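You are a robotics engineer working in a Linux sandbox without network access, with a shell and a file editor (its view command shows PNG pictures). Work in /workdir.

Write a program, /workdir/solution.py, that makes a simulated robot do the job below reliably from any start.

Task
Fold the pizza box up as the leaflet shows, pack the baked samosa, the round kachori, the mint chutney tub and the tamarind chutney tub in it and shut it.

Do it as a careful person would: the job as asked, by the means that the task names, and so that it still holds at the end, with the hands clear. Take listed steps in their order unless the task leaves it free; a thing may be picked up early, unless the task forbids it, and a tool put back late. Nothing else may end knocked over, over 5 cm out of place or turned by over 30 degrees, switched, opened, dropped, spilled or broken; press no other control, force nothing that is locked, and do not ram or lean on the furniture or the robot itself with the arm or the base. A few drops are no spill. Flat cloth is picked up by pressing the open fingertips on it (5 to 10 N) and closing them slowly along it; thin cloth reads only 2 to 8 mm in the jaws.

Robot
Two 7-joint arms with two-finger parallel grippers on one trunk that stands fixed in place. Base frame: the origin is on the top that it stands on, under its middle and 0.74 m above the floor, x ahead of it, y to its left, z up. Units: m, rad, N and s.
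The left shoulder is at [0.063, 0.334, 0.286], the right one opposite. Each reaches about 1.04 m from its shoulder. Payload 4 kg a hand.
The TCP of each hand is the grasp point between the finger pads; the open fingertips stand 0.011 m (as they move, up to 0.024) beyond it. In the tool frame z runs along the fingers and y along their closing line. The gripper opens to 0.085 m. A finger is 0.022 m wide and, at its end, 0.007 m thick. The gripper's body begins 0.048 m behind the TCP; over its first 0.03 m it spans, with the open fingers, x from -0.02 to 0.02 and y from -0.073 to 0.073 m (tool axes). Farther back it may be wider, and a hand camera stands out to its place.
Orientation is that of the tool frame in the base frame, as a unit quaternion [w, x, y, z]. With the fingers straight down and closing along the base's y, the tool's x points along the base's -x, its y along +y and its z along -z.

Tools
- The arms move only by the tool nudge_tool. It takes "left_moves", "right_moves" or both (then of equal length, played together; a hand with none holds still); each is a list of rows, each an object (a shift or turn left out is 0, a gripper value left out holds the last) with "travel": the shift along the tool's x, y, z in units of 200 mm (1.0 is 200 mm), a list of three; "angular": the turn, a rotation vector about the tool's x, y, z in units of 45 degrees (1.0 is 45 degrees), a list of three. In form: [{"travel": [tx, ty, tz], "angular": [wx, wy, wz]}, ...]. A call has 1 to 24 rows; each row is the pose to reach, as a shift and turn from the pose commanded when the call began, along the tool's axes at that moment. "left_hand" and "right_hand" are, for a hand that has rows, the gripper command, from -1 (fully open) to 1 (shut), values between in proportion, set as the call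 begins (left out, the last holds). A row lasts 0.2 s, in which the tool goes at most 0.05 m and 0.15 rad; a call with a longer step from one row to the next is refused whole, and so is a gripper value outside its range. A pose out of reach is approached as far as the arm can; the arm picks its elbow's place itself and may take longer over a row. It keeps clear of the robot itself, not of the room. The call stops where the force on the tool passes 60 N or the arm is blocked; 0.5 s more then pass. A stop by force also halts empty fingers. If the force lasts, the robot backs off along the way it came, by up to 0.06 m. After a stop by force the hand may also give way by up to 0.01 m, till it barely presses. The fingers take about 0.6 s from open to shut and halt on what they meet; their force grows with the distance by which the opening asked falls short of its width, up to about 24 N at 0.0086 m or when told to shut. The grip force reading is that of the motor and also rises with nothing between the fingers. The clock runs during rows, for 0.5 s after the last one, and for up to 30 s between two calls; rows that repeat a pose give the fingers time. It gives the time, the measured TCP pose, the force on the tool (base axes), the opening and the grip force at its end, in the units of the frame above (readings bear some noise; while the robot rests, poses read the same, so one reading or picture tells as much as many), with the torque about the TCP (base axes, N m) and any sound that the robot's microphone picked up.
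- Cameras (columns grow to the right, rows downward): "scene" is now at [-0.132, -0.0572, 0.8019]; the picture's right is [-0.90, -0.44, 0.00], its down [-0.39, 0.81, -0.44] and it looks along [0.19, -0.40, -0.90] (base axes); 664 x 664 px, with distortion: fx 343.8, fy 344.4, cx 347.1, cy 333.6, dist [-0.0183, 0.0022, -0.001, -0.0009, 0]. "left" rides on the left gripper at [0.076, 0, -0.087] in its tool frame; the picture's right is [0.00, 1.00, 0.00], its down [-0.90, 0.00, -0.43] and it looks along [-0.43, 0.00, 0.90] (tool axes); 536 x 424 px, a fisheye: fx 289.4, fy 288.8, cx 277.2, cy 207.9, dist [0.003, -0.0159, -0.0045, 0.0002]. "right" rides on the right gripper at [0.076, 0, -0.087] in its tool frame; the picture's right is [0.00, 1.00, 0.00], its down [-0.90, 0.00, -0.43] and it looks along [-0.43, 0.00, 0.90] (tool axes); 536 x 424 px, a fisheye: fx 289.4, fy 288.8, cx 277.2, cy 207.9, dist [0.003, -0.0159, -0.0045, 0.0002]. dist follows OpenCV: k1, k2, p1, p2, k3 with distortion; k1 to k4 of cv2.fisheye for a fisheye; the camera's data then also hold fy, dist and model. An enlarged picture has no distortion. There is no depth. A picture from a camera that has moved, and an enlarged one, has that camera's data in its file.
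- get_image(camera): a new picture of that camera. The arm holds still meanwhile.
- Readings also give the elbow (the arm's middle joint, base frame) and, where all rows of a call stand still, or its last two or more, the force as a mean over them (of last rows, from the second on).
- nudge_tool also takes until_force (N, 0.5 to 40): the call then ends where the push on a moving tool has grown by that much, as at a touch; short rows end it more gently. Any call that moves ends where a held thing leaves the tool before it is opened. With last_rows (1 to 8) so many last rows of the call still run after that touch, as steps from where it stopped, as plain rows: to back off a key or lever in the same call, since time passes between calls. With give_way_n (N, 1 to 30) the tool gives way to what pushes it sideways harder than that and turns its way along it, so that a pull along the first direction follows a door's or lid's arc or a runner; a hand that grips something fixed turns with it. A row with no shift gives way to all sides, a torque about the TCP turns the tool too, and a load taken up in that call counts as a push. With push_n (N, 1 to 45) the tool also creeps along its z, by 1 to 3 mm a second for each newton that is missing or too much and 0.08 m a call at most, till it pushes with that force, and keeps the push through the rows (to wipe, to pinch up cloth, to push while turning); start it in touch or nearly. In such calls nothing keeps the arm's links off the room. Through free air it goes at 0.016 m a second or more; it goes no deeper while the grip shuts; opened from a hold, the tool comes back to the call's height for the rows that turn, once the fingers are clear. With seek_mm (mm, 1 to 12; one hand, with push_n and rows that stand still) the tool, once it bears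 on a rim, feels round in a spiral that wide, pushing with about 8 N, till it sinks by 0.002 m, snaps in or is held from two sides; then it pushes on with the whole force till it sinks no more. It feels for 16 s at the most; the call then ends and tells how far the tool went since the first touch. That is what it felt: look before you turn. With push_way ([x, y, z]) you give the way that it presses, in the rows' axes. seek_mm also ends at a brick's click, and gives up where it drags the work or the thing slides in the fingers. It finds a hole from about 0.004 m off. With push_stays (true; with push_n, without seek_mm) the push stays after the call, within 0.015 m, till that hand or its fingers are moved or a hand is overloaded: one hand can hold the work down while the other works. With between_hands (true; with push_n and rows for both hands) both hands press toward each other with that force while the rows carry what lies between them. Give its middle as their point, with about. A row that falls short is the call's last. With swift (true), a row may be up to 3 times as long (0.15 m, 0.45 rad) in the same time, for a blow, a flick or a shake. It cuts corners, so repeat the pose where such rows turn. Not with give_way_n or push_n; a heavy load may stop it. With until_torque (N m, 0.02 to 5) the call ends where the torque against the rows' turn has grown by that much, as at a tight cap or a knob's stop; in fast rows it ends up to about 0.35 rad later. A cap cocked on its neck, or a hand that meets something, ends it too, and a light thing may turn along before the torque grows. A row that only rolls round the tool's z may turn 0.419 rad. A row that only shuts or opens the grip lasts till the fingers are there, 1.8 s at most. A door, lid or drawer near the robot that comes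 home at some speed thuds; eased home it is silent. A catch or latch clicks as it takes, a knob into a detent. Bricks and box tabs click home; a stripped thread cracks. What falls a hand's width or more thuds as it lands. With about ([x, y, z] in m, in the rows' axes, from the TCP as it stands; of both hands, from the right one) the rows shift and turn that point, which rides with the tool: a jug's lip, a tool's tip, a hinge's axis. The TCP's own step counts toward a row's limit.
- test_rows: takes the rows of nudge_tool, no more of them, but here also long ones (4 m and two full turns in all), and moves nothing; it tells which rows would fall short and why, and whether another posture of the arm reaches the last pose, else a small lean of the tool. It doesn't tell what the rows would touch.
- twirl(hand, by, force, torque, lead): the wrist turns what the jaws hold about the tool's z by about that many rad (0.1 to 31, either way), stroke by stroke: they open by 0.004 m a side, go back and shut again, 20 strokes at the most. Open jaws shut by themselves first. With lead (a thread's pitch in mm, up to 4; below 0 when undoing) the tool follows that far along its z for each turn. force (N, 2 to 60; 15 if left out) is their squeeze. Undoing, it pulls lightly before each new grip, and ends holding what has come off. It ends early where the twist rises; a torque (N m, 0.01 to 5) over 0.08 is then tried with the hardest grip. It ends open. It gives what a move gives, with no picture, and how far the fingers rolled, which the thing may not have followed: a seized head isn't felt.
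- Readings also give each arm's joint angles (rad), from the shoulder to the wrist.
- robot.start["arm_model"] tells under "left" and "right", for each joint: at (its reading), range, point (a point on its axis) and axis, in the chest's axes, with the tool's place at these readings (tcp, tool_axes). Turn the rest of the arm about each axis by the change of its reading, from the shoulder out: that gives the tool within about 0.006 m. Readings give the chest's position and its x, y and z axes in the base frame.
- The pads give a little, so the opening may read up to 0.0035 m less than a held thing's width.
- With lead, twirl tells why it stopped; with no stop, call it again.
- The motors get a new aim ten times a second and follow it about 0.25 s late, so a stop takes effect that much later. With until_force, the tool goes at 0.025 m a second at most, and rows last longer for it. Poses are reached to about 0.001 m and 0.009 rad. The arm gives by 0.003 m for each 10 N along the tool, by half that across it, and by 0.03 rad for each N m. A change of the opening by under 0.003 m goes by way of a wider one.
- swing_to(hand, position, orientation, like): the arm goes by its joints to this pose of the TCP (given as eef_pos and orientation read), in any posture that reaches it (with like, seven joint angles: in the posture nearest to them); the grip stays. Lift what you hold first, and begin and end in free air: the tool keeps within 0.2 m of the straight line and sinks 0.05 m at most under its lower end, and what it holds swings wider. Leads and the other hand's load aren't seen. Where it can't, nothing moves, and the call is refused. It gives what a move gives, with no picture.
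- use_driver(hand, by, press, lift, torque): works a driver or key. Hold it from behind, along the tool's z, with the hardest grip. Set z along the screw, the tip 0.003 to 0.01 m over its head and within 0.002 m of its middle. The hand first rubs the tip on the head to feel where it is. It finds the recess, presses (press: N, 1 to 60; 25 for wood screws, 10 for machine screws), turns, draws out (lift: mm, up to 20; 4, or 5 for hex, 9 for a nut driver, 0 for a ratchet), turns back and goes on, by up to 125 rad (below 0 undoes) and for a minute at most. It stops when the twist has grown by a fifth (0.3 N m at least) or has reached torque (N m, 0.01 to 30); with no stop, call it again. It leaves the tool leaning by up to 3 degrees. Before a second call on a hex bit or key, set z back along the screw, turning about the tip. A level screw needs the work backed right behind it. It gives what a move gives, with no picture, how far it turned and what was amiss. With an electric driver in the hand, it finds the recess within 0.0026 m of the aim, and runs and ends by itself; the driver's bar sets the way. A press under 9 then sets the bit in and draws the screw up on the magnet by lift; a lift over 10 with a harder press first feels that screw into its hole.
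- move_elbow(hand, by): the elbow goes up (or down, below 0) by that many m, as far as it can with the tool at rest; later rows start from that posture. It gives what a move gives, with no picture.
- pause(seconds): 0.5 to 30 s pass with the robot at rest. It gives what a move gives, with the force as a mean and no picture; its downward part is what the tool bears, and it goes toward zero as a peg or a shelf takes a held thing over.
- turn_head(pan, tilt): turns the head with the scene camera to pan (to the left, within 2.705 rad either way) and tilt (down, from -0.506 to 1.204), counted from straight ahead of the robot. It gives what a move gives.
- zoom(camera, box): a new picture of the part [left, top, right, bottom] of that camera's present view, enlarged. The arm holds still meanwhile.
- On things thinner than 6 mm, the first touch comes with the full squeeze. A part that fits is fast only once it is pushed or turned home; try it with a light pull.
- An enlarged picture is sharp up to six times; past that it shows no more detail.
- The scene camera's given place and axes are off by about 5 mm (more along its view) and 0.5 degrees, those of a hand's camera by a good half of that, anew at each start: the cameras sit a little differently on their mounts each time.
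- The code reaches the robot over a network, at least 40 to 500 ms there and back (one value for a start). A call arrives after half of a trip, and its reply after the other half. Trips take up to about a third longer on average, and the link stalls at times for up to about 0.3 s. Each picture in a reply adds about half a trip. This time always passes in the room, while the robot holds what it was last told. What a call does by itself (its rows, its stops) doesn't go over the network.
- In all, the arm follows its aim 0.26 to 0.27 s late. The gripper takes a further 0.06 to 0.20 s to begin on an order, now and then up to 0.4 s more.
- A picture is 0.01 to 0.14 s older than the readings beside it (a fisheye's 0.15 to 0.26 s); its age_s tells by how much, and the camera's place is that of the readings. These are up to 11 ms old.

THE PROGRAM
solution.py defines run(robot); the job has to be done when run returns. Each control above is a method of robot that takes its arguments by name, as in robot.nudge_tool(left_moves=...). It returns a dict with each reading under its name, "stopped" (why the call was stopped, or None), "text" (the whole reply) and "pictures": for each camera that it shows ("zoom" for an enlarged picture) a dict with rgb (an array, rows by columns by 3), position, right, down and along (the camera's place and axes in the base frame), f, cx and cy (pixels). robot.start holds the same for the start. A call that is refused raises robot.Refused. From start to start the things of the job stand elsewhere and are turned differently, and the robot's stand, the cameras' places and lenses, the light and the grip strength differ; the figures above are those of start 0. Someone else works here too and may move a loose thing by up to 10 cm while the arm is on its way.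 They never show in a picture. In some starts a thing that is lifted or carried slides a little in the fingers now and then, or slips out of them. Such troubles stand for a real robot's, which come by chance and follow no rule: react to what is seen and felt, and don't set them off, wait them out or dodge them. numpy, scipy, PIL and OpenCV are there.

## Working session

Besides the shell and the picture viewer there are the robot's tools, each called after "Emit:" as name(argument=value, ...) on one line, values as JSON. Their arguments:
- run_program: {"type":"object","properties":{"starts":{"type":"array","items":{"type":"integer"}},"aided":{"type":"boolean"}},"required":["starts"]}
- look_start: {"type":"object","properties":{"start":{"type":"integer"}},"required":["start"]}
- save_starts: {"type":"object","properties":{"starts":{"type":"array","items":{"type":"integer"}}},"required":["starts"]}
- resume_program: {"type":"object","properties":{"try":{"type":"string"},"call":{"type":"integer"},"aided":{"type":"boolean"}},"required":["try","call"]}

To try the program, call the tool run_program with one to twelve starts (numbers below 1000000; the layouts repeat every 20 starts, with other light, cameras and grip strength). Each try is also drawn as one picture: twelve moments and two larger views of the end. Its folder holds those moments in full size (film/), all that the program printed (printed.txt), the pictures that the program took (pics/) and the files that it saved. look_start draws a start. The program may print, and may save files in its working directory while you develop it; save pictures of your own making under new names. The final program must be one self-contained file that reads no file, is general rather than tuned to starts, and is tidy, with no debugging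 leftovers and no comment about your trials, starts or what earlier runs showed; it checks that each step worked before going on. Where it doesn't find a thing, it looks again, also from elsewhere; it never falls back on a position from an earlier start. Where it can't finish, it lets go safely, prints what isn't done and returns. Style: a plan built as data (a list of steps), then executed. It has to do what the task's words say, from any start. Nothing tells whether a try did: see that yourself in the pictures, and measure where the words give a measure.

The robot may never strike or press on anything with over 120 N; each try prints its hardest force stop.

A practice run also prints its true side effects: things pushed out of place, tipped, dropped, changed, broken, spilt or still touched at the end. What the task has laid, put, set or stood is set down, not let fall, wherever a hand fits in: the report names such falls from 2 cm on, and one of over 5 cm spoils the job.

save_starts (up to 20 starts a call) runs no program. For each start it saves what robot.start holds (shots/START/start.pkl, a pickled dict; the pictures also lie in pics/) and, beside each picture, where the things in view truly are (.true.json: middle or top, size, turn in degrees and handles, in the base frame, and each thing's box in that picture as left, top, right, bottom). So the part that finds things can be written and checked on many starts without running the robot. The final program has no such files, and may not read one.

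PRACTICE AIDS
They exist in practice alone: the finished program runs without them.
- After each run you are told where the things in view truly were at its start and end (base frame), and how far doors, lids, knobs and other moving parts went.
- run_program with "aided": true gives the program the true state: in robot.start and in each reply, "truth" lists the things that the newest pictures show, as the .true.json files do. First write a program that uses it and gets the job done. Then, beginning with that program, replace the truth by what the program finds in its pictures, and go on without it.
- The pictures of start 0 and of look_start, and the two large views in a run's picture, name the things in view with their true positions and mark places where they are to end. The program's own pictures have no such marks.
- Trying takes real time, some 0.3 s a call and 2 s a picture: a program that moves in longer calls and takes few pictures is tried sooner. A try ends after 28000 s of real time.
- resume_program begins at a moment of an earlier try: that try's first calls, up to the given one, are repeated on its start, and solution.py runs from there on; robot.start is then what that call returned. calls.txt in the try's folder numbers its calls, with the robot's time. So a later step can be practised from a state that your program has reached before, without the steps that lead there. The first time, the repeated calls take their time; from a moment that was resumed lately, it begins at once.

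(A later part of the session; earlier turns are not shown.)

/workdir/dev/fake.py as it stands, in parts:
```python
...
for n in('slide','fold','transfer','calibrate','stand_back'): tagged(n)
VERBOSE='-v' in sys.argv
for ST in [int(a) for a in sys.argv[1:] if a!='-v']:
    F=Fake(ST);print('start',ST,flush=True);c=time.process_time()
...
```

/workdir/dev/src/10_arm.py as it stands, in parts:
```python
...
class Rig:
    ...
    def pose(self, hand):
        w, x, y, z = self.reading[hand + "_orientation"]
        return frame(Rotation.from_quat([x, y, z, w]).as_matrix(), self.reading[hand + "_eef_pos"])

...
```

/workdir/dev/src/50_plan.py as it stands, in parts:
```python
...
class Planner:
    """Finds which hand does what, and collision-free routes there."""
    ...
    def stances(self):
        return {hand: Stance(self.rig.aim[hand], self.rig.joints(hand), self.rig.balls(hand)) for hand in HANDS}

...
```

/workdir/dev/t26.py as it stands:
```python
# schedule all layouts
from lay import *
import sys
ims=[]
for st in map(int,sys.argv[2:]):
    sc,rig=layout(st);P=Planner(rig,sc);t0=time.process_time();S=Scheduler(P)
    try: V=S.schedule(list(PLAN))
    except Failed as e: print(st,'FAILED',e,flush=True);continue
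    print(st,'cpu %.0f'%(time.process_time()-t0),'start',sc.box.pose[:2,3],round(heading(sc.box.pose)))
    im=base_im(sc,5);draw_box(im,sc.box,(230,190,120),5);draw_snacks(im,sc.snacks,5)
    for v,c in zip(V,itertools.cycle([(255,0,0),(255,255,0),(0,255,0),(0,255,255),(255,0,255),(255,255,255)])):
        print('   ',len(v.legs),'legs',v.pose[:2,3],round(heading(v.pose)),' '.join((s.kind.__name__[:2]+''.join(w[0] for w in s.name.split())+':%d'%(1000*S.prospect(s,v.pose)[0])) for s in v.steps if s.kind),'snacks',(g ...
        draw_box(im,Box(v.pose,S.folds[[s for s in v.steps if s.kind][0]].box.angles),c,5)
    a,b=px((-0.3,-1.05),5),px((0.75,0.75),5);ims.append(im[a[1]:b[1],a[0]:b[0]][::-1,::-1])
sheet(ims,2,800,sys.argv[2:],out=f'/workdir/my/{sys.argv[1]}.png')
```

```bash
cd /workdir/dev && python3 - <<'EOF'
s=open('fake.py').read()
s=s.replace("VERBOSE='-v' in sys.argv","""import inspect,collections,textwrap
src=textwrap.dedent(inspect.getsource(Planner.best_route)).replace("    if not good.any():","    WHY.append((hand,good.any(),np.c_[misses.max(1)>=0.004,gap.min(1)<=0.008,apart.min(1)<=-0.004,slack[:,count-1:].min(1)<=0.15,np.abs(np.diff(joints,axis=1)).max((1,2))>=0.5].mean(0).round(1),gap[:,0].max().round(3),gap[:,-1].max().round(3),apart[:,count-1:].min(1).max().round(3),stances[hand].pose[:3,3],goal[:3,3]))\\n    if not good.any():")
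lay.WHY=WHY=[];exec(src,lay.__dict__);Planner.best_route=lay.best_route
def explain(name):
    f=getattr(Job,name)
    def g(self,*a,**k):
        WHY.clear();r=None
        try: r=f(self,*a,**k);return r
        finally:
            if not r and VERBOSE:
                print('      why',F.tag,name,len(WHY),'[miss gap apart slack jump] gap0 gapN apartN')
                for w in WHY[:10]: print('        ',*w)
    setattr(Job,name,g)
for n in('reach','hover','team_up'): explain(n)
SETB=[a for a in sys.argv if a.startswith('-s')]
if SETB: lay.SETBACKS=int(SETB[0][2:])
VERBOSE='-v' in sys.argv""").replace("if a!='-v']","if a[0]!='-']")
open('fake.py','w').write(s)
EOF
export OMP_NUM_THREADS=1; (timeout 570 python3 fake.py -v -s4 0 > /tmp/a.txt 2>&1 &  (timeout 570 python3 fake.py -v -s1 1) > /tmp/b.txt 2>&1; wait); cat /tmp/a.txt /tmp/b.txt
```

```text
start 0
  survey 8 photos 37
   survey/transfer tamarind chutney tub 24 s cpu 2.8 [ 0.126 -0.516  0.   ]
      why survey/transfer baked samosa hover 64 [miss gap apart slack jump] gap0 gapN apartN
         left False [0.8 1.  1.  0.5 0.2] 0.024 -0.007 -0.011 [ 0.01  -0.18   0.117] [ 0.19  -0.437  0.117]
         left False [0.8 1.  1.  0.5 0. ] 0.03 -0.007 -0.011 [ 0.01  -0.18   0.117] [ 0.19  -0.437  0.117]
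         right False [0.5 0.  0.  1.  0. ] 0.03 0.03 0.033 [ 0.33 -0.85  0.34] [ 0.42 -0.3   0.34]
         right False [1. 0. 0. 1. 0.] 0.03 0.03 0.032 [ 0.33 -0.85  0.34] [ 0.42 -0.3   0.34]
         right True [0.5 0.5 0.5 0.5 0.3] 0.03 0.03 0.031 [ 0.33 -0.85  0.34] [ 0.42 -0.3   0.34]
         left False [0.8 1.  0.9 0.5 0.2] 0.024 0.011 0.007 [ 0.01  -0.18   0.117] [ 0.19  -0.437  0.117]
         left False [0.8 1.  0.9 0.5 0. ] 0.03 0.011 0.007 [ 0.01  -0.18   0.117] [ 0.19  -0.437  0.117]
         right True [0.5 0.  0.  0.5 0. ] 0.03 0.03 0.059 [ 0.33 -0.85  0.34] [ 0.38 -0.55  0.34]
         left False [0.8 1.  1.  0.5 0.2] 0.024 0.002 -0.002 [ 0.01  -0.18   0.117] [ 0.19  -0.437  0.117]
         left False [0.8 1.  1.  0.5 0. ] 0.03 0.002 -0.002 [ 0.01  -0.18   0.117] [ 0.19  -0.437  0.117]
   survey/transfer baked samosa 0 s cpu 8.7 [ 0.039 -0.477  0.   ]
Setback: no hand can move the baked samosa
      why survey/transfer baked samosa hover 222 [miss gap apart slack jump] gap0 gapN apartN
         right True [0.5 0.3 0.  0.5 0. ] 0.03 0.03 0.594 [ 0.197 -0.803  0.293] [ 0.19  -0.437  0.117]
         right False [0.8 1.  0.  0.2 0. ] 0.03 0.03 0.444 [ 0.19  -0.437  0.117] [-0.05  -0.3    0.117]
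         right False [0.8 1.  0.  0.4 0. ] 0.03 0.03 0.444 [ 0.19  -0.437  0.117] [-0.05  -0.3    0.117]
         left False [0.5 0.  0.  1.  0. ] 0.03 0.03 0.561 [0.42 0.3  0.34] [0.42 0.3  0.34]
         left False [0.5 0.  0.  1.  0. ] 0.03 0.03 0.561 [0.42 0.3  0.34] [0.42 0.3  0.34]
         left True [0. 0. 0. 0. 0.] 0.03 0.03 0.56 [0.42 0.3  0.34] [0.42 0.3  0.34]
         right False [0.8 1.  0.  0.2 0. ] 0.03 0.03 0.444 [ 0.19  -0.437  0.117] [-0.05  -0.3    0.117]
         right False [0.8 1.  0.  0.4 0. ] 0.03 0.03 0.444 [ 0.19  -0.437  0.117] [-0.05  -0.3    0.117]
         left True [0.5 0.  0.  0.5 0. ] 0.03 0.03 0.585 [0.42 0.3  0.34] [0.38 0.55 0.34]
         right False [0.8 1.  0.  0.2 0. ] 0.03 0.03 0.449 [ 0.19  -0.437  0.117] [-0.05  -0.3    0.117]
   survey/transfer baked samosa 0 s cpu 30.6 [ 0.194 -0.404  0.   ]
Setback: no hand can move the baked samosa
   survey/transfer baked samosa 23 s cpu 7.5 [ 0.033 -0.476  0.   ]
      why survey/transfer round kachori hover 209 [miss gap apart slack jump] gap0 gapN apartN
         right False [0.5 1.  1.  0.5 0.2] 0.03 -0.009 -0.055 [ 0.198 -0.803  0.293] [ 0.326 -0.354  0.117]
         right False [1.  1.  1.  0.5 0.5] 0.03 -0.009 -0.055 [ 0.198 -0.803  0.293] [ 0.326 -0.354  0.117]
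         left False [1. 0. 0. 1. 0.] 0.03 0.03 0.572 [ 0.1   -0.21   0.117] [0.42 0.3  0.34]
         left False [1. 0. 0. 1. 0.] 0.03 0.03 0.572 [ 0.1   -0.21   0.117] [0.42 0.3  0.34]
         left True [0.5 0.5 0.  0.5 0.4] 0.03 0.03 0.57 [ 0.1   -0.21   0.117] [0.42 0.3  0.34]
         right True [0.5 0.  0.  0.5 0.2] 0.03 0.03 0.339 [ 0.198 -0.803  0.293] [ 0.326 -0.354  0.117]
         right False [0.7 1.  0.  0.1 0.2] 0.03 0.03 0.479 [ 0.326 -0.354  0.117] [-0.08  -0.33   0.117]
         right False [0.8 1.  0.  0.2 0. ] 0.03 0.03 0.479 [ 0.326 -0.354  0.117] [-0.08  -0.33   0.117]
         left False [0.8 0.  0.  1.  0. ] 0.03 0.03 0.367 [0.42 0.3  0.34] [0.42 0.3  0.34]
         left False [0.8 0.  0.  1.  0. ] 0.03 0.03 0.367 [0.42 0.3  0.34] [0.42 0.3  0.34]
   survey/transfer round kachori 0 s cpu 28.9 [ 0.225 -0.377  0.   ]
Setback: no hand can move the round kachori
   survey/slide  10 s cpu 0.6 
      why survey/calibrate  reach 80 [miss gap apart slack jump] gap0 gapN apartN
         left False [0.6 1.  1.  0.5 0. ] 0.03 -0.002 -0.006 [0.42 0.3  0.34] [ 0.213 -0.511  0.243]
         left False [0.5 1.  1.  0.5 0. ] 0.03 -0.002 -0.006 [0.42 0.3  0.34] [ 0.213 -0.511  0.243]
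         right False [0.5 0.  0.  1.  0. ] 0.03 0.03 0.415 [ 0.235 -0.75   0.293] [ 0.42 -0.3   0.34]
         right False [0.7 0.  0.  1.  0. ] 0.03 0.03 0.415 [ 0.235 -0.75   0.293] [ 0.42 -0.3   0.34]
         right True [0.5 0.  0.  0.5 0.3] 0.03 0.03 0.386 [ 0.235 -0.75   0.293] [ 0.42 -0.3   0.34]
         left False [0.6 1.  1.  0.5 0. ] 0.03 -0.012 -0.016 [0.42 0.3  0.34] [ 0.213 -0.511  0.243]
         left False [0.5 1.  1.  0.5 0. ] 0.03 -0.012 -0.016 [0.42 0.3  0.34] [ 0.213 -0.511  0.243]
         right True [0.5 0.  0.  0.5 0. ] 0.03 0.03 0.558 [ 0.235 -0.75   0.293] [ 0.38 -0.55  0.34]
         left False [0.6 1.  1.  0.5 0. ] 0.03 -0.025 -0.029 [0.42 0.3  0.34] [ 0.213 -0.511  0.243]
         left False [0.5 1.  1.  0.5 0. ] 0.03 -0.025 -0.029 [0.42 0.3  0.34] [ 0.213 -0.511  0.243]
      why survey/calibrate  reach 80 [miss gap apart slack jump] gap0 gapN apartN
         left False [0.6 1.  1.  0.5 0. ] 0.03 -0.017 -0.021 [0.42 0.3  0.34] [ 0.213 -0.511  0.243]
         left False [0.5 1.  1.  0.5 0. ] 0.03 -0.017 -0.021 [0.42 0.3  0.34] [ 0.213 -0.511  0.243]
         right False [0.5 0.  0.  1.  0. ] 0.03 0.03 0.415 [ 0.235 -0.75   0.293] [ 0.42 -0.3   0.34]
         right False [0.7 0.  0.  1.  0. ] 0.03 0.03 0.415 [ 0.235 -0.75   0.293] [ 0.42 -0.3   0.34]
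         right True [0.5 0.  0.  0.5 0.3] 0.03 0.03 0.386 [ 0.235 -0.75   0.293] [ 0.42 -0.3   0.34]
         left False [0.6 1.  1.  0.5 0. ] 0.03 -0.012 -0.016 [0.42 0.3  0.34] [ 0.213 -0.511  0.243]
         left False [0.5 1.  1.  0.5 0. ] 0.03 -0.012 -0.016 [0.42 0.3  0.34] [ 0.213 -0.511  0.243]
         right True [0.5 0.  0.  0.5 0. ] 0.03 0.03 0.558 [ 0.235 -0.75   0.293] [ 0.38 -0.55  0.34]
         left False [0.6 1.  1.  0.5 0. ] 0.03 -0.025 -0.029 [0.42 0.3  0.34] [ 0.213 -0.511  0.243]
         left False [0.5 1.  1.  0.5 0. ] 0.03 -0.025 -0.029 [0.42 0.3  0.34] [ 0.213 -0.511  0.243]
   survey/calibrate  8 s cpu 21.1 
   survey/fold right side 49 s cpu 1.5 
   survey/transfer round kachori 25 s cpu 1.8 [-0.199 -0.671  0.   ]
   survey/slide  16 s cpu 0.8 
   survey/fold left side 46 s cpu 1.6 
   survey/fold left front ear 39 s cpu 2.6 
   survey/fold left back ear 27 s cpu 1.4 
   survey/fold right back ear 36 s cpu 1.5 
   survey/slide  14 s cpu 0.6 
   survey/fold right front ear 33 s cpu 1.5 
   survey/transfer mint chutney tub 19 s cpu 0.5 [ 0.303 -0.353  0.   ]
   survey/slide  22 s cpu 0.8 
      why survey/fold front wall team_up 96 [miss gap apart slack jump] gap0 gapN apartN
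         left False [0.6 1.  0.5 0.5 0.1] 0.03 0.03 0.027 [ 0.07  -0.12   0.117] [ 0.25  -0.505  0.104]
         left False [0.5 1.  0.4 0.5 0. ] 0.03 0.03 0.027 [ 0.07  -0.12   0.117] [ 0.25  -0.505  0.104]
         right False [0.5 0.  0.  1.  0. ] 0.03 0.03 0.083 [ 0.268 -0.564  0.293] [ 0.42 -0.3   0.34]
         right False [0.5 0.  0.  1.  0. ] 0.03 0.03 0.082 [ 0.268 -0.564  0.293] [ 0.42 -0.3   0.34]
         right True [0.5 0.3 0.3 0.5 0.4] 0.03 0.03 0.082 [ 0.268 -0.564  0.293] [ 0.42 -0.3   0.34]
         left False [0.6 1.  0.9 0.5 0.1] 0.03 0.03 0.029 [ 0.07  -0.12   0.117] [ 0.25  -0.505  0.104]
         left False [0.5 1.  0.7 0.5 0. ] 0.03 0.03 0.029 [ 0.07  -0.12   0.117] [ 0.25  -0.505  0.104]
         right True [0.5 0.  0.  0.5 0. ] 0.03 0.03 0.099 [ 0.268 -0.564  0.293] [ 0.38 -0.55  0.34]
         left False [0.6 0.8 0.5 0.5 0.1] 0.03 0.03 0.07 [ 0.07  -0.12   0.117] [ 0.25  -0.505  0.104]
         left False [0.5 1.  0.6 0.5 0. ] 0.03 0.03 0.07 [ 0.07  -0.12   0.117] [ 0.25  -0.505  0.104]
   survey/fold front wall 0 s cpu 15.0 
Setback: the hands have no room to fold the front wall
   survey/slide  14 s cpu 0.5 
   survey/fold front wall 43 s cpu 1.5 
   survey/fold left back ear 39 s cpu 1.5 
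   survey/slide  17 s cpu 0.7 
   survey/fold right back ear 38 s cpu 1.7 
   survey/fold back wall 40 s cpu 1.7 
   survey/fold right wing 41 s cpu 15.8 
   survey/fold flap 38 s cpu 6.8 
   survey/slide  13 s cpu 0.5 
   survey/slide  22 s cpu 1.7 
   survey/fold left wing 51 s cpu 2.6 
   survey/transfer baked samosa 22 s cpu 0.8 [ 0.128 -0.276  0.   ]
   survey/transfer baked samosa 22 s cpu 1.7 [-0.036  0.036  0.003]
   survey/transfer round kachori 21 s cpu 0.8 [ 0.036 -0.036  0.003]
   survey/transfer mint chutney tub 19 s cpu 0.5 [ 0.128 -0.276  0.   ]
   survey/transfer mint chutney tub 22 s cpu 1.4 [0.036 0.036 0.003]
   survey/transfer tamarind chutney tub 19 s cpu 0.6 [0.371 0.029 0.   ]
      why survey/transfer tamarind chutney tub hover 0 [miss gap apart slack jump] gap0 gapN apartN
   survey/transfer tamarind chutney tub 0 s cpu 0.0 [-0.036 -0.036  0.003]
Setback: no hand can move the tamarind chutney tub
Stopped: no hand can move the tamarind chutney tub. Not done: pack the tamarind chutney tub, fold the lid
     ! ('survey/stand_back left', 'far in ') -1.075
     ! ('survey/fold left front ear', 'room left clutter 1 ball 15 in make>go') -0.0
     ! ('survey/fold left front ear', 'snack left in make>go') -0.0
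     ! ('survey/fold right front ear', 'room left clutter 1 ball 12 in make>go') -0.006
     ! ('survey/fold right front ear', 'snack left in make>go') -0.01
     ! ('survey/fold right front ear', 'room left clutter 1 ball 14 in make>go') -0.01
     ! ('survey/fold left back ear', 'room left clutter 1 ball 12 in make>go') -0.007
     ! ('survey/fold left back ear', 'snack left in make>go') -0.01
     ! ('survey/fold left back ear', 'room left clutter 1 ball 14 in make>go') -0.01
   time 935 calls 358 lifts 32 pics 101 cpu 284
start 1
  survey 8 photos 39
   survey/calibrate  26 s cpu 1.0 
   survey/fold left side 42 s cpu 1.6 
   survey/fold right side 45 s cpu 1.4 
   survey/fold left front ear 29 s cpu 1.4 
   survey/fold left back ear 26 s cpu 1.2 
   survey/fold right back ear 33 s cpu 1.6 
   survey/slide  18 s cpu 0.9 
   survey/fold right front ear 40 s cpu 1.9 
   survey/transfer tamarind chutney tub 18 s cpu 0.6 [ 0.151 -0.563  0.   ]
   survey/slide  22 s cpu 0.9 
   survey/fold front wall 44 s cpu 1.5 
   survey/fold left back ear 35 s cpu 1.6 
   survey/fold right back ear 37 s cpu 1.7 
   survey/fold back wall 49 s cpu 1.7 
   survey/fold left wing 50 s cpu 1.8 
   survey/fold right wing 54 s cpu 46.0 
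   survey/slide  15 s cpu 0.8 
      why survey/fold flap team_up 0 [miss gap apart slack jump] gap0 gapN apartN
   survey/fold flap 0 s cpu 0.2 
Setback: the hands have no room to fold the flap
   survey/fold flap 57 s cpu 2.9 
   survey/transfer baked samosa 32 s cpu 1.0 [-0.036  0.036  0.003]
   survey/transfer round kachori 38 s cpu 3.0 [ 0.036 -0.036  0.003]
   survey/transfer mint chutney tub 27 s cpu 11.0 [-0.215  0.136  0.   ]
      why survey/transfer mint chutney tub hover 0 [miss gap apart slack jump] gap0 gapN apartN
   survey/transfer mint chutney tub 0 s cpu 0.0 [0.036 0.036 0.003]
Setback: no hand can move the mint chutney tub
Stopped: no hand can move the mint chutney tub. Not done: pack the mint chutney tub, pack the tamarind chutney tub, fold the lid
     ! ('survey/fold right wing/stand_back left', 'far in run') -0.427
     ! ('survey/transfer round kachori', 'room left clutter 0 ball 6 in pack>transfer') -0.001
   time 781 calls 266 lifts 31 pics 70 cpu 100
```

```bash
cd /workdir/dev && OMP_NUM_THREADS=1 python3 t26.py a 0 1 14 5 2 6
```

```text
0 cpu 16 start [ 0.186 -0.681] -174
    1 legs [ 0.243 -0.559] -174 Sils:60 Sirs:71 Ealfe:76 Ealbe:89 Earbe:100 snacks 3
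    1 legs [ 0.257 -0.538] 163 Earfe:85 snacks 3
    1 legs [ 0.344 -0.333] 119 Frfw:55 snacks 4
    1 legs [ 0.365 -0.35 ] 144 Filbe:103 Firbe:75 Libw:91 Wilw:79 Lif:82 snacks 4
    2 legs [ 0.322 -0.473] -17 Wirw:88 snacks 4
    1 legs [ 0.292 -0.41 ] -24 Shl:94 snacks 4
1 cpu 10 start [ 0.202 -0.531] -168
    0 legs [ 0.202 -0.531] -168 Sils:73 Sirs:71 Ealfe:96 Ealbe:103 Earbe:100 snacks 0
    1 legs [ 0.292 -0.582] 164 Earfe:106 snacks 0
    1 legs [ 0.277 -0.468] -21 Frfw:72 Filbe:97 Firbe:83 Libw:87 Wilw:59 Wirw:88 snacks 1
    1 legs [ 0.266 -0.44 ] -33 Lif:88 Shl:96 snacks 1
14 cpu 12 start [ 0.157 -0.714] -174
    1 legs [ 0.213 -0.563] -174 Sils:68 Sirs:71 Ealfe:100 Ealbe:90 Earbe:81 snacks 3
    1 legs [ 0.326 -0.54 ] 169 Earfe:110 snacks 3
    1 legs [ 0.353 -0.366] 156 Frfw:55 Filbe:111 Firbe:103 Libw:106 Wilw:74 Lif:89 snacks 3
    1 legs [ 0.305 -0.3  ] 167 Wirw:80 Shl:111 snacks 4
5 cpu 22 start [ 0.205 -0.781] 162
    1 legs [ 0.275 -0.586] 162 Sils:63 Sirs:69 Earfe:97 Ealbe:90 Earbe:76 snacks 4
    1 legs [ 0.245 -0.573] -168 Ealfe:108 snacks 4
    2 legs [ 0.299 -0.385] -54 Frfw:68 Filbe:86 Firbe:84 Libw:60 snacks 4
    1 legs [ 0.237 -0.409] -40 Wirw:80 Lif:88 snacks 4
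    1 legs [ 0.227 -0.496] -43 Wilw:63 snacks 4
    1 legs [ 0.243 -0.405] -44 Shl:106 snacks 4
2 cpu 13 start [ 0.247 -0.358] 167
    1 legs [ 0.305 -0.335] 167 Sils:73 Sirs:60 Ealfe:101 Earfe:80 Ealbe:115 Earbe:107 snacks 1
    1 legs [ 0.352 -0.291] 148 Frfw:61 Filbe:111 snacks 0
    1 legs [ 0.341 -0.265] -174 Firbe:108 Libw:95 Wilw:75 Wirw:74 Lif:97 Shl:109 snacks 0
6 cpu 15 start [ 0.233 -0.205] 40
    1 legs [ 0.353 -0.388] 40 Sils:76 Sirs:76 Ealfe:101 Earfe:96 Earbe:79 snacks 4
    1 legs [ 0.244 -0.429] 126 Ealbe:113 snacks 4
    1 legs [ 0.398 -0.468] 129 Frfw:56 Filbe:102 Firbe:85 Libw:94 snacks 4
    1 legs [ 0.449 -0.412] 123 Wilw:79 Lif:84 snacks 4
    2 legs [ 0.311 -0.319] 174 Wirw:77 Shl:59 snacks 4
```

View /workdir/my/a.png

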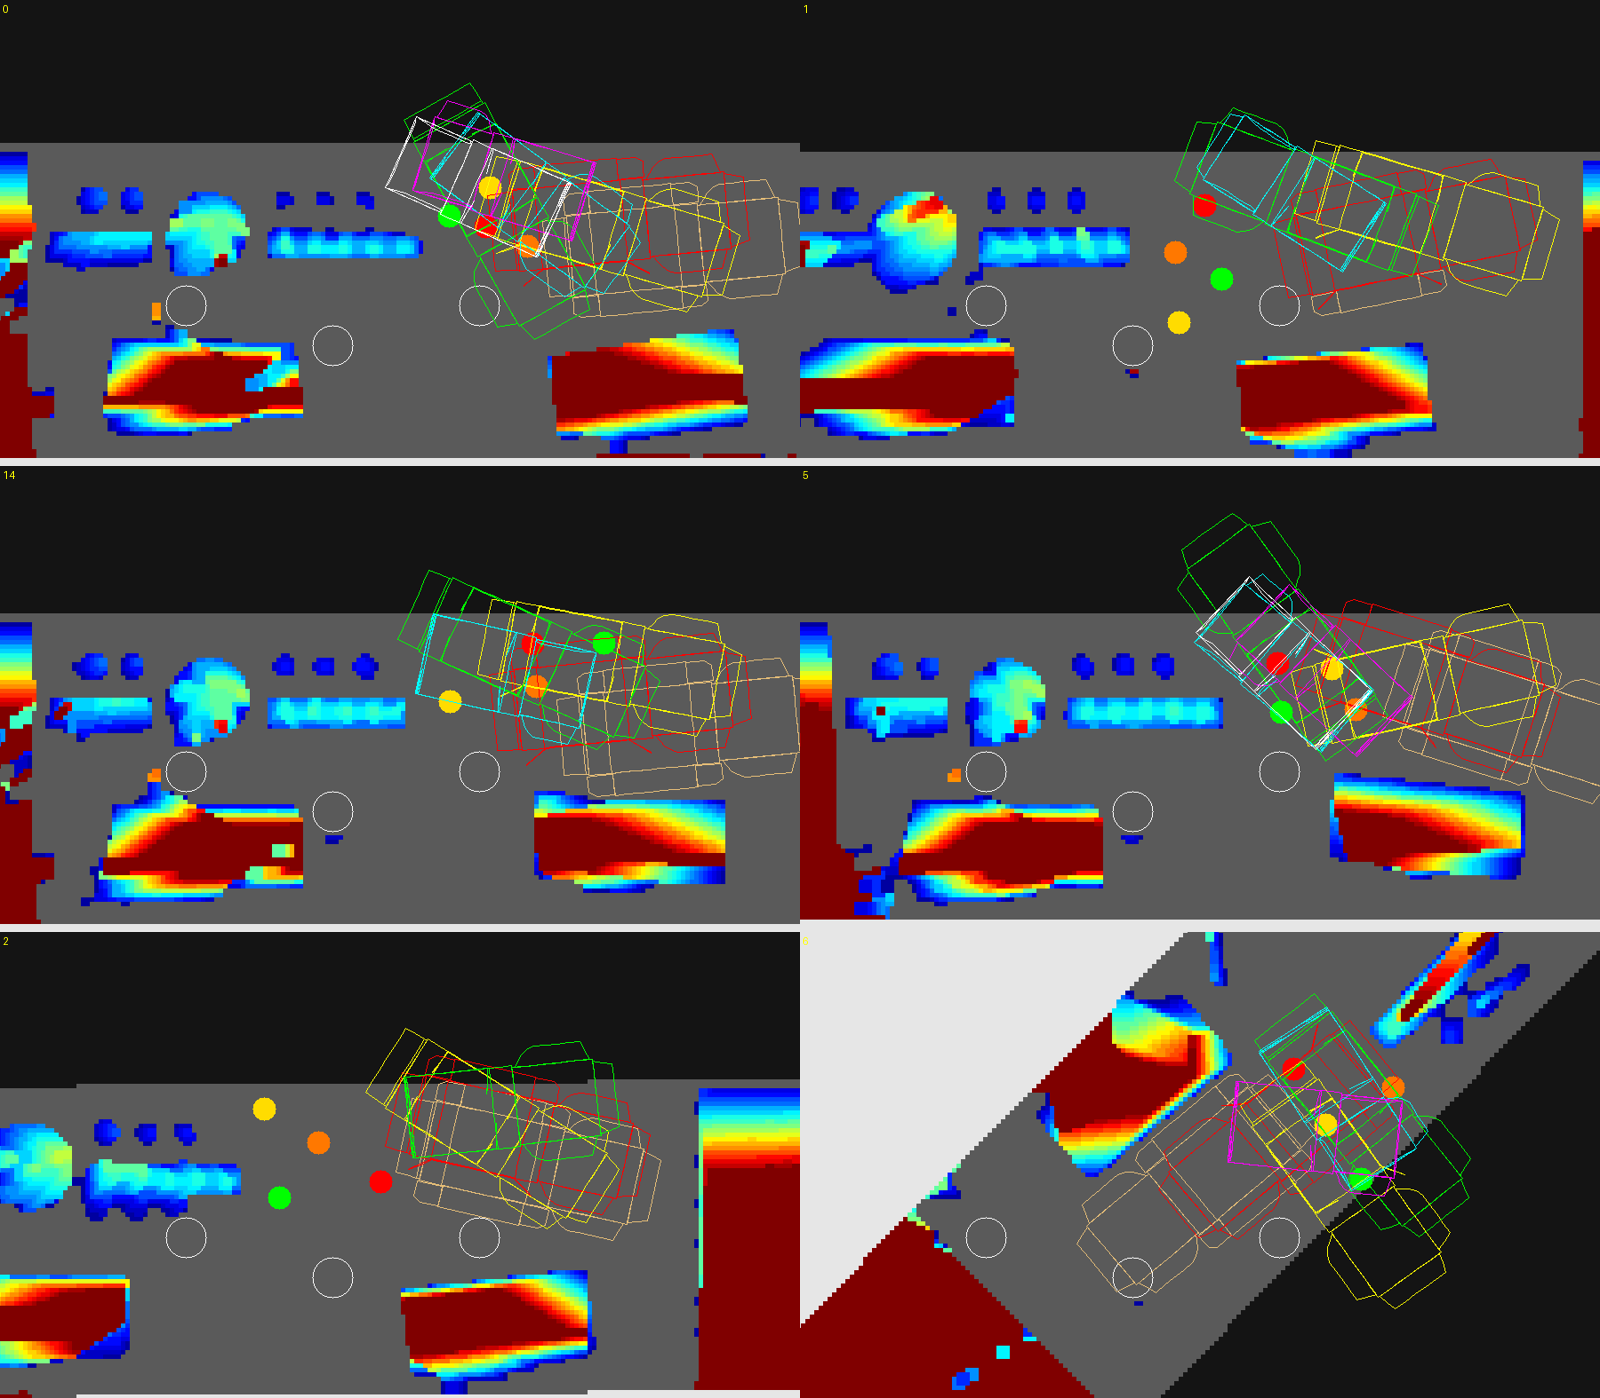

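```bash
cd /workdir; wc -l dev/src/*.py; cat dev/src/00_head.py dev/src/10_arm.py
```

```text
   110 dev/src/00_head.py
   203 dev/src/10_arm.py
    90 dev/src/20_box.py
   222 dev/src/30_photo.py
   189 dev/src/40_scene.py
   153 dev/src/50_plan.py
   462 dev/src/60_folds.py
   213 dev/src/70_schedule.py
   342 dev/src/80_job.py
  1984 total
"""Fold a flat pizza box as its leaflet shows, pack four snacks in it and shut it.

Lengths are in metres, forces in newtons, and angles in degrees unless a name says otherwise.
"""
import functools
import itertools
from collections import namedtuple

import cv2
import numpy as np
from numpy.linalg import inv, norm
from scipy import ndimage
from scipy.spatial.distance import cdist
from scipy.spatial.transform import Rotation

HANDS = ("left", "right")
OTHER = {"left": "right", "right": "left"}


class Failed(Exception):
    """A step could not be done."""


# ---------------------------------------------------------------- poses

def frame(rotation=np.eye(3), origin=(0, 0, 0)):
    pose = np.eye(4)
    pose[:3, :3], pose[:3, 3] = rotation, origin
    return pose


def shift(x=0.0, y=0.0, z=0.0):
    return frame(origin=(x, y, z))


def sin(angle):
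    return np.sin(np.radians(angle))


def cos(angle):
    return np.cos(np.radians(angle))


def rx(a):
    return frame([[1, 0, 0], [0, cos(a), -sin(a)], [0, sin(a), cos(a)]])


def ry(a):
    return frame([[cos(a), 0, sin(a)], [0, 1, 0], [-sin(a), 0, cos(a)]])


def rz(a):
    return frame([[cos(a), -sin(a), 0], [sin(a), cos(a), 0], [0, 0, 1]])


def turn_of(vector):
    return Rotation.from_rotvec(vector).as_matrix()


def vector_of(rotation):
    return Rotation.from_matrix(rotation).as_rotvec()


def place(pose, points):
    return np.asarray(points, float) @ pose[:3, :3].T + pose[:3, 3]


def heading(pose):
    return np.degrees(np.arctan2(pose[1, 0], pose[0, 0]))


def wrap(angle):
    return (angle + 180) % 360 - 180


def unit(vectors):
    return vectors / np.maximum(norm(vectors, axis=-1, keepdims=True), 1e-9)


DOWN = frame(np.diag([-1.0, 1.0, -1.0]))


def lean_and_yaw(pose):
    """Split a tool's orientation into its lean off the vertical (a rotation vector) and its yaw."""
    along = pose[:3, 2]
    lean = unit(np.cross([0, 0, -1.0], along)) * np.arccos(np.clip(-along[2], -1, 1))
    return lean, heading(turn_of(-lean) @ pose[:3, :3] @ DOWN[:3, :3])


def line(start, goal, stride=0.046, turns=0):
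    """Poses from start (left out) to goal, a row apart; turns adds whole turns of yaw."""
    (lean0, yaw0), (lean1, yaw1) = lean_and_yaw(start), lean_and_yaw(goal)
    spin = wrap(yaw1 - yaw0) + 360 * turns
    travel = goal[:3, 3] - start[:3, 3]
    count = int(np.ceil(max(norm(travel) / stride, (norm(lean1 - lean0) + abs(np.radians(spin))) / 0.14, 0.5)))
    return [frame(turn_of(lean0 + s * (lean1 - lean0)), start[:3, 3] + s * travel) @ rz(yaw0 + s * spin) @ DOWN
            for s in np.arange(1, count + 1) / count]


def through(start, poses, stride=0.046):
    rows = [start]
    for pose in poses:
        rows += line(rows[-1], pose, stride)
    return rows[1:]


def raised(pose, by):
    return shift(z=by) @ pose


# ---------------------------------------------------------------- the arms

OPEN = 0.085                     # widest opening of the jaws
PAD_HALF, PAD_THICK = 0.011, 0.0075
STIFFNESS = 1900.0               # N/m with which a fingertip resists being pushed off its aim
TRUNK = np.array([(0, 0, 0.03, 0.055), (0.02, 0, 0.1, 0.05)] + [(-0.03 - 0.07 * z, 0, z, 0.055) for z in np.arange(0.08, 0.9, 0.05)])


def tip_length(width):
    """How far the fingertips stand beyond the TCP at this opening."""
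    return np.sqrt(0.059 ** 2 - (width / 2 - 0.005) ** 2) - 0.0348


def hand_balls(width):
    """The hand as balls (x, y, z, radius) in the tool frame. The first four are the pads."""
    tip, half = tip_length(width), width / 2
    pairs = [(0, half + 0.004, tip - 0.011, 0.010), (0, half + 0.007, tip - 0.028, 0.012),
             (0, half + 0.008, tip - 0.050, 0.017), (0, half + 0.026, tip - 0.052, 0.015),
             (0, 0.045 + half / 2.6, tip - 0.076, 0.016), (0, 0.020, -0.068, 0.023),
             (0, 0.050, -0.085, 0.018), (0.045, 0.025, -0.165, 0.030)]
    singles = [(0, 0, -0.100, 0.040), (0.076, 0, -0.095, 0.021), (0.050, 0, -0.115, 0.020),
               (0, 0, -0.135, 0.041), (0, 0, -0.175, 0.043), (0, 0, -0.22, 0.045), (0, 0, -0.265, 0.050)]
    return np.array([(x, s * y, z, r) for x, y, z, r in pairs for s in (1, -1)] + singles)


def hand_at(poses, width):
    """The middles of the hand's balls at these poses (..., 4, 4), as (..., b, 3)."""
    return hand_balls(width)[:, :3] @ poses[..., :3, :3].swapaxes(-1, -2) + poses[..., None, :3, 3]


def tips(poses):
    return poses[..., :3, 3] + tip_length(0) * poses[..., :3, 2]


def gaps(balls, others):
    """Least gap between every set of balls (n, a, 4) and every other one (m, b, 4), as (n, m)."""
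    a, b = balls.reshape(-1, 4).astype(np.float32), others.reshape(-1, 4).astype(np.float32)
    square = (a[:, :3] ** 2).sum(1)[:, None] + (b[:, :3] ** 2).sum(1) - 2 * a[:, :3] @ b[:, :3].T
    gap = np.sqrt(np.maximum(square, 0)) - a[:, 3:] - b[:, 3]
    return gap.reshape(len(balls), -1, len(b)).min(1).reshape(len(balls), len(others), -1).min(2)


class Arm:
    """Kinematics and bulk of one arm. All methods work on whole arrays of postures or poses."""

    def __init__(self, model, chest):
        self.at, self.limits = np.array(model["at"]), np.array(model["range"])
        self.points = place(chest, model["point"])
        self.axes = unit(np.array(model["axis"]) @ chest[:3, :3].T)
        self.tool = chest @ frame(np.array(model["tool_axes"]).T, model["tcp"])
        self.shoulder = np.r_[self.points[0, :2], self.points[1, 2]]
        self.upper, self.fore = norm(self.points[3] - self.points[1]), norm(self.points[5] - self.points[3])
        self.hand = norm(self.tool[:3, 3] - self.points[5])
        self.wrist_axis = unit(np.cross(self.points[5] - self.points[3], self.tool[:3, 2])) @ self.tool[:3, :3]
        self.stub = np.array([np.r_[self.shoulder - (0, 0, drop), radius]
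                              for drop, radius in [(0, 0.062)] + [(drop, 0.052) for drop in np.arange(0.05, 0.3, 0.04)]])

    def forward(self, joints):
        """Tool poses, joint points and joint axes for postures (n, 7)."""
        pose = np.tile(np.eye(4), (len(joints), 1, 1))
        points, axes = np.empty((2, len(joints), 7, 3))
        for i, (point, axis) in enumerate(zip(self.points, self.axes)):
            points[:, i], axes[:, i] = pose[:, :3, :3] @ point + pose[:, :3, 3], pose[:, :3, :3] @ axis
            cross, angle = np.cross(np.eye(3), axis), (joints[:, i] - self.at[i])[:, None, None]
            step = np.tile(np.eye(4), (len(joints), 1, 1))
            step[:, :3, :3] += np.sin(angle) * cross + (1 - np.cos(angle)) * cross @ cross
            step[:, :3, 3] = point - step[:, :3, :3] @ point
            pose = pose @ step
        return pose @ self.tool, points, axes

    def follow(self, joints, paths, lifting=()):
        """Predict the least joint motion along paths (n, k, 4, 4): postures, elbows and the misses.

        In the rows listed under lifting, the elbow also goes up.
        """
        joints = np.tile(joints, (len(paths), 1))
        postures, elbows, misses = [], [], []
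        for row, goal in enumerate(paths.swapaxes(0, 1)):
            for attempt in range(4):
                pose, points, axes = self.forward(joints)
                error = np.c_[goal[:, :3, 3] - pose[:, :3, 3],
                              np.cross(pose[:, :3, :3], goal[:, :3, :3], axis=1).sum(2) / 2]
                if attempt < 3:
                    columns = np.concatenate([np.cross(axes, pose[:, None, :3, 3] - points), axes], 2)
                    inverse = columns @ inv(columns.swapaxes(1, 2) @ columns + 1e-4 * np.eye(6))
                    change = inverse @ error[..., None]
                    if row in lifting and attempt == 0:
                        rise = np.cross(axes, points[:, 3:4] - points)[..., 2:] * (np.arange(7) < 3)[:, None]
                        rise = rise - inverse @ (columns.swapaxes(1, 2) @ rise)
                        change += rise * np.minimum(10, 0.25 / (np.abs(rise).max(1, keepdims=True) + 1e-9))
                    joints = np.clip(joints + np.clip(change[..., 0], -0.25, 0.25), *self.limits.T)
            postures.append(joints)
            elbows.append(points[:, 3])
            misses.append(norm(error * (1, 1, 1, 0.2, 0.2, 0.2), axis=1))
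        return np.stack(postures, 1), np.stack(elbows, 1), np.stack(misses, 1)

    def elbow_up(self, poses):
        """The highest elbow for each tool pose of paths (..., k, 4, 4), and how much reach is to spare there."""
        reach = poses[..., :3, 3] - self.hand * poses[..., :3, 2] - self.shoulder
        length, along = norm(reach, axis=-1, keepdims=True), unit(reach)
        foot = np.clip((length ** 2 + self.upper ** 2 - self.fore ** 2) / (2 * length), -self.upper, self.upper)
        elbow = foot * along + np.sqrt(self.upper ** 2 - foot ** 2) * unit((0, 0, 1) - along * along[..., 2:])
        nearest = np.sqrt(self.upper ** 2 + self.fore ** 2 + 2 * self.upper * self.fore * np.cos(self.limits[3, 1]))
        bend = np.arccos(np.clip((unit(reach - elbow) * poses[..., :3, 2]).sum(-1), -1, 1))
        wrist_axis = (np.cross(reach - elbow, poses[..., :3, 2])[..., None] * poses[..., :3, :3]).sum(-2)
        roll = np.arctan2(np.cross(wrist_axis, self.wrist_axis)[..., 2], wrist_axis @ self.wrist_axis)
        roll = np.unwrap((self.at[6] + roll * (self.axes[6] @ self.tool[:3, 2]) + np.pi) % (2 * np.pi) - np.pi)
        spare = np.minimum.reduce([length[..., 0] - nearest, self.upper + self.fore - 0.01 - length[..., 0],
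                                   0.1 * (self.limits[5, 1] - bend), 0.1 * (bend - 0.2), norm(reach[..., :2], axis=-1) - 0.15,
                                   0.06 * (self.limits[6, 1] - 0.13 - np.abs(roll))])
        return self.shoulder + elbow, spare

    def balls(self, poses, elbows, width):
        """The hand, forearm and upper arm as balls (..., b, 4)."""
        wrists = poses[..., :3, 3] - self.hand * poses[..., :3, 2]
        centres = [hand_at(poses, width)]
        for start, end, count in ((wrists, elbows, 6), (elbows, self.shoulder, 7)):
            centres.append(start[..., None, :] + (np.arange(count) / count)[:, None] * (end - start)[..., None, :])
        centres = np.concatenate(centres, -2)
        radii = np.r_[hand_balls(width)[:, 3], 0.055, 0.048, 0.045, 0.045, 0.048, 0.055, 0.062, 0.055, [0.05] * 5]
        return np.concatenate([centres, np.broadcast_to(radii[:, None], centres.shape[:-1] + (1,))], -1)


def rows_from(start, poses):
    return [dict(travel=(step[:3, 3] / 0.2).tolist(), angular=(vector_of(step[:3, :3]) / (np.pi / 4)).tolist())
            for step in inv(start) @ np.array(poses)]


class Rig:
    """The robot behind poses in the base frame. It keeps track of where each hand was told to be."""

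    def __init__(self, robot):
        self.robot, self.reading = robot, robot.start
        chest = frame(np.array(robot.start["chest axes"]).T, robot.start["chest position"])
        self.arms = {hand: Arm(robot.start["arm_model"][hand], chest) for hand in HANDS}
        self.aim = {hand: self.pose(hand) for hand in HANDS}
        self.heard, self.laden = "", None

    def pose(self, hand):
        w, x, y, z = self.reading[hand + "_orientation"]
        return frame(Rotation.from_quat([x, y, z, w]).as_matrix(), self.reading[hand + "_eef_pos"])

    def force(self, hand):
        return np.array(self.reading[hand + "_ft_force"])

    def opening(self, hand):
        return self.reading[hand + "_grip_width"]

    def squeezing(self, hand):
        return self.opening(hand) > 0.001 and self.reading[hand + "_finger_force"] > 8

    def joints(self, hand):
        return np.array(self.reading[hand + "_joint angles"])

    def elbow(self, hand):
        return self.arms[hand].forward(self.joints(hand)[None])[1][0, 3]

    def balls(self, hand):
        return self.arms[hand].balls(self.pose(hand), self.elbow(hand), self.opening(hand))

    def call(self, tool, **arguments):
        self.reading = getattr(self.robot, tool)(**arguments)
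        self.heard += "".join(text for text in self.reading["text"].splitlines() if "click" in text)
        return self.reading["stopped"]

    def move(self, hand, poses, width=None, stride=0.046, **options):
        """Go through the poses; returns why the hand stopped early, or None."""
        rows = through(self.aim[hand], poses, stride)
        if width is not None:
            options[hand + "_hand"] = float(np.clip(1 - 2 * width / OPEN, -1, 1))
        for part in np.array_split(np.array(rows), (len(rows) + 23) // 24):
            options[hand + "_moves"] = rows_from(self.aim[hand], part)
            stopped = self.call("nudge_tool", **options) or ("out of reach" if "out of reach" in self.reading["text"] else None)
            options.pop(hand + "_hand", None)
            if not stopped:
                self.aim[hand] = part[-1]
            elif "row's line" in stopped:
                fine = np.array(through(self.aim[hand], part, 0.0002))
                self.aim[hand] = fine[np.argmin(norm(fine[:, :3, 3] - self.pose(hand)[:3, 3], axis=1))]
                return stopped
            else:
                slack = HANDS if "its limit" in stopped or "blocked" in stopped else [hand]
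                self.aim.update({either: self.pose(either) for either in slack})
                return stopped
        return None

    def go(self, hand, poses, width=None, stride=0.046):
        """A move that has to arrive. Card that springs out of the jaws on the way is no reason to stop."""
        stopped = self.move(hand, poses, width, stride)
        if stopped and "left the tool" in stopped and self.laden != hand:
            stopped = self.move(hand, poses[-1:], width, stride)
        if stopped:
            raise Failed(f"the {hand} hand did not arrive: {stopped}")

    def touch(self, hand, goal, force):
        """Feel towards the goal; tells whether something was met."""
        stopped = self.move(hand, [goal], stride=0.005, until_force=force)
        if stopped and "as was asked" not in stopped:
            raise Failed(f"the {hand} hand did not arrive: {stopped}")
        return bool(stopped)

    def picture(self, camera):
        return self.robot.get_image(camera=camera)["pictures"][camera]
```

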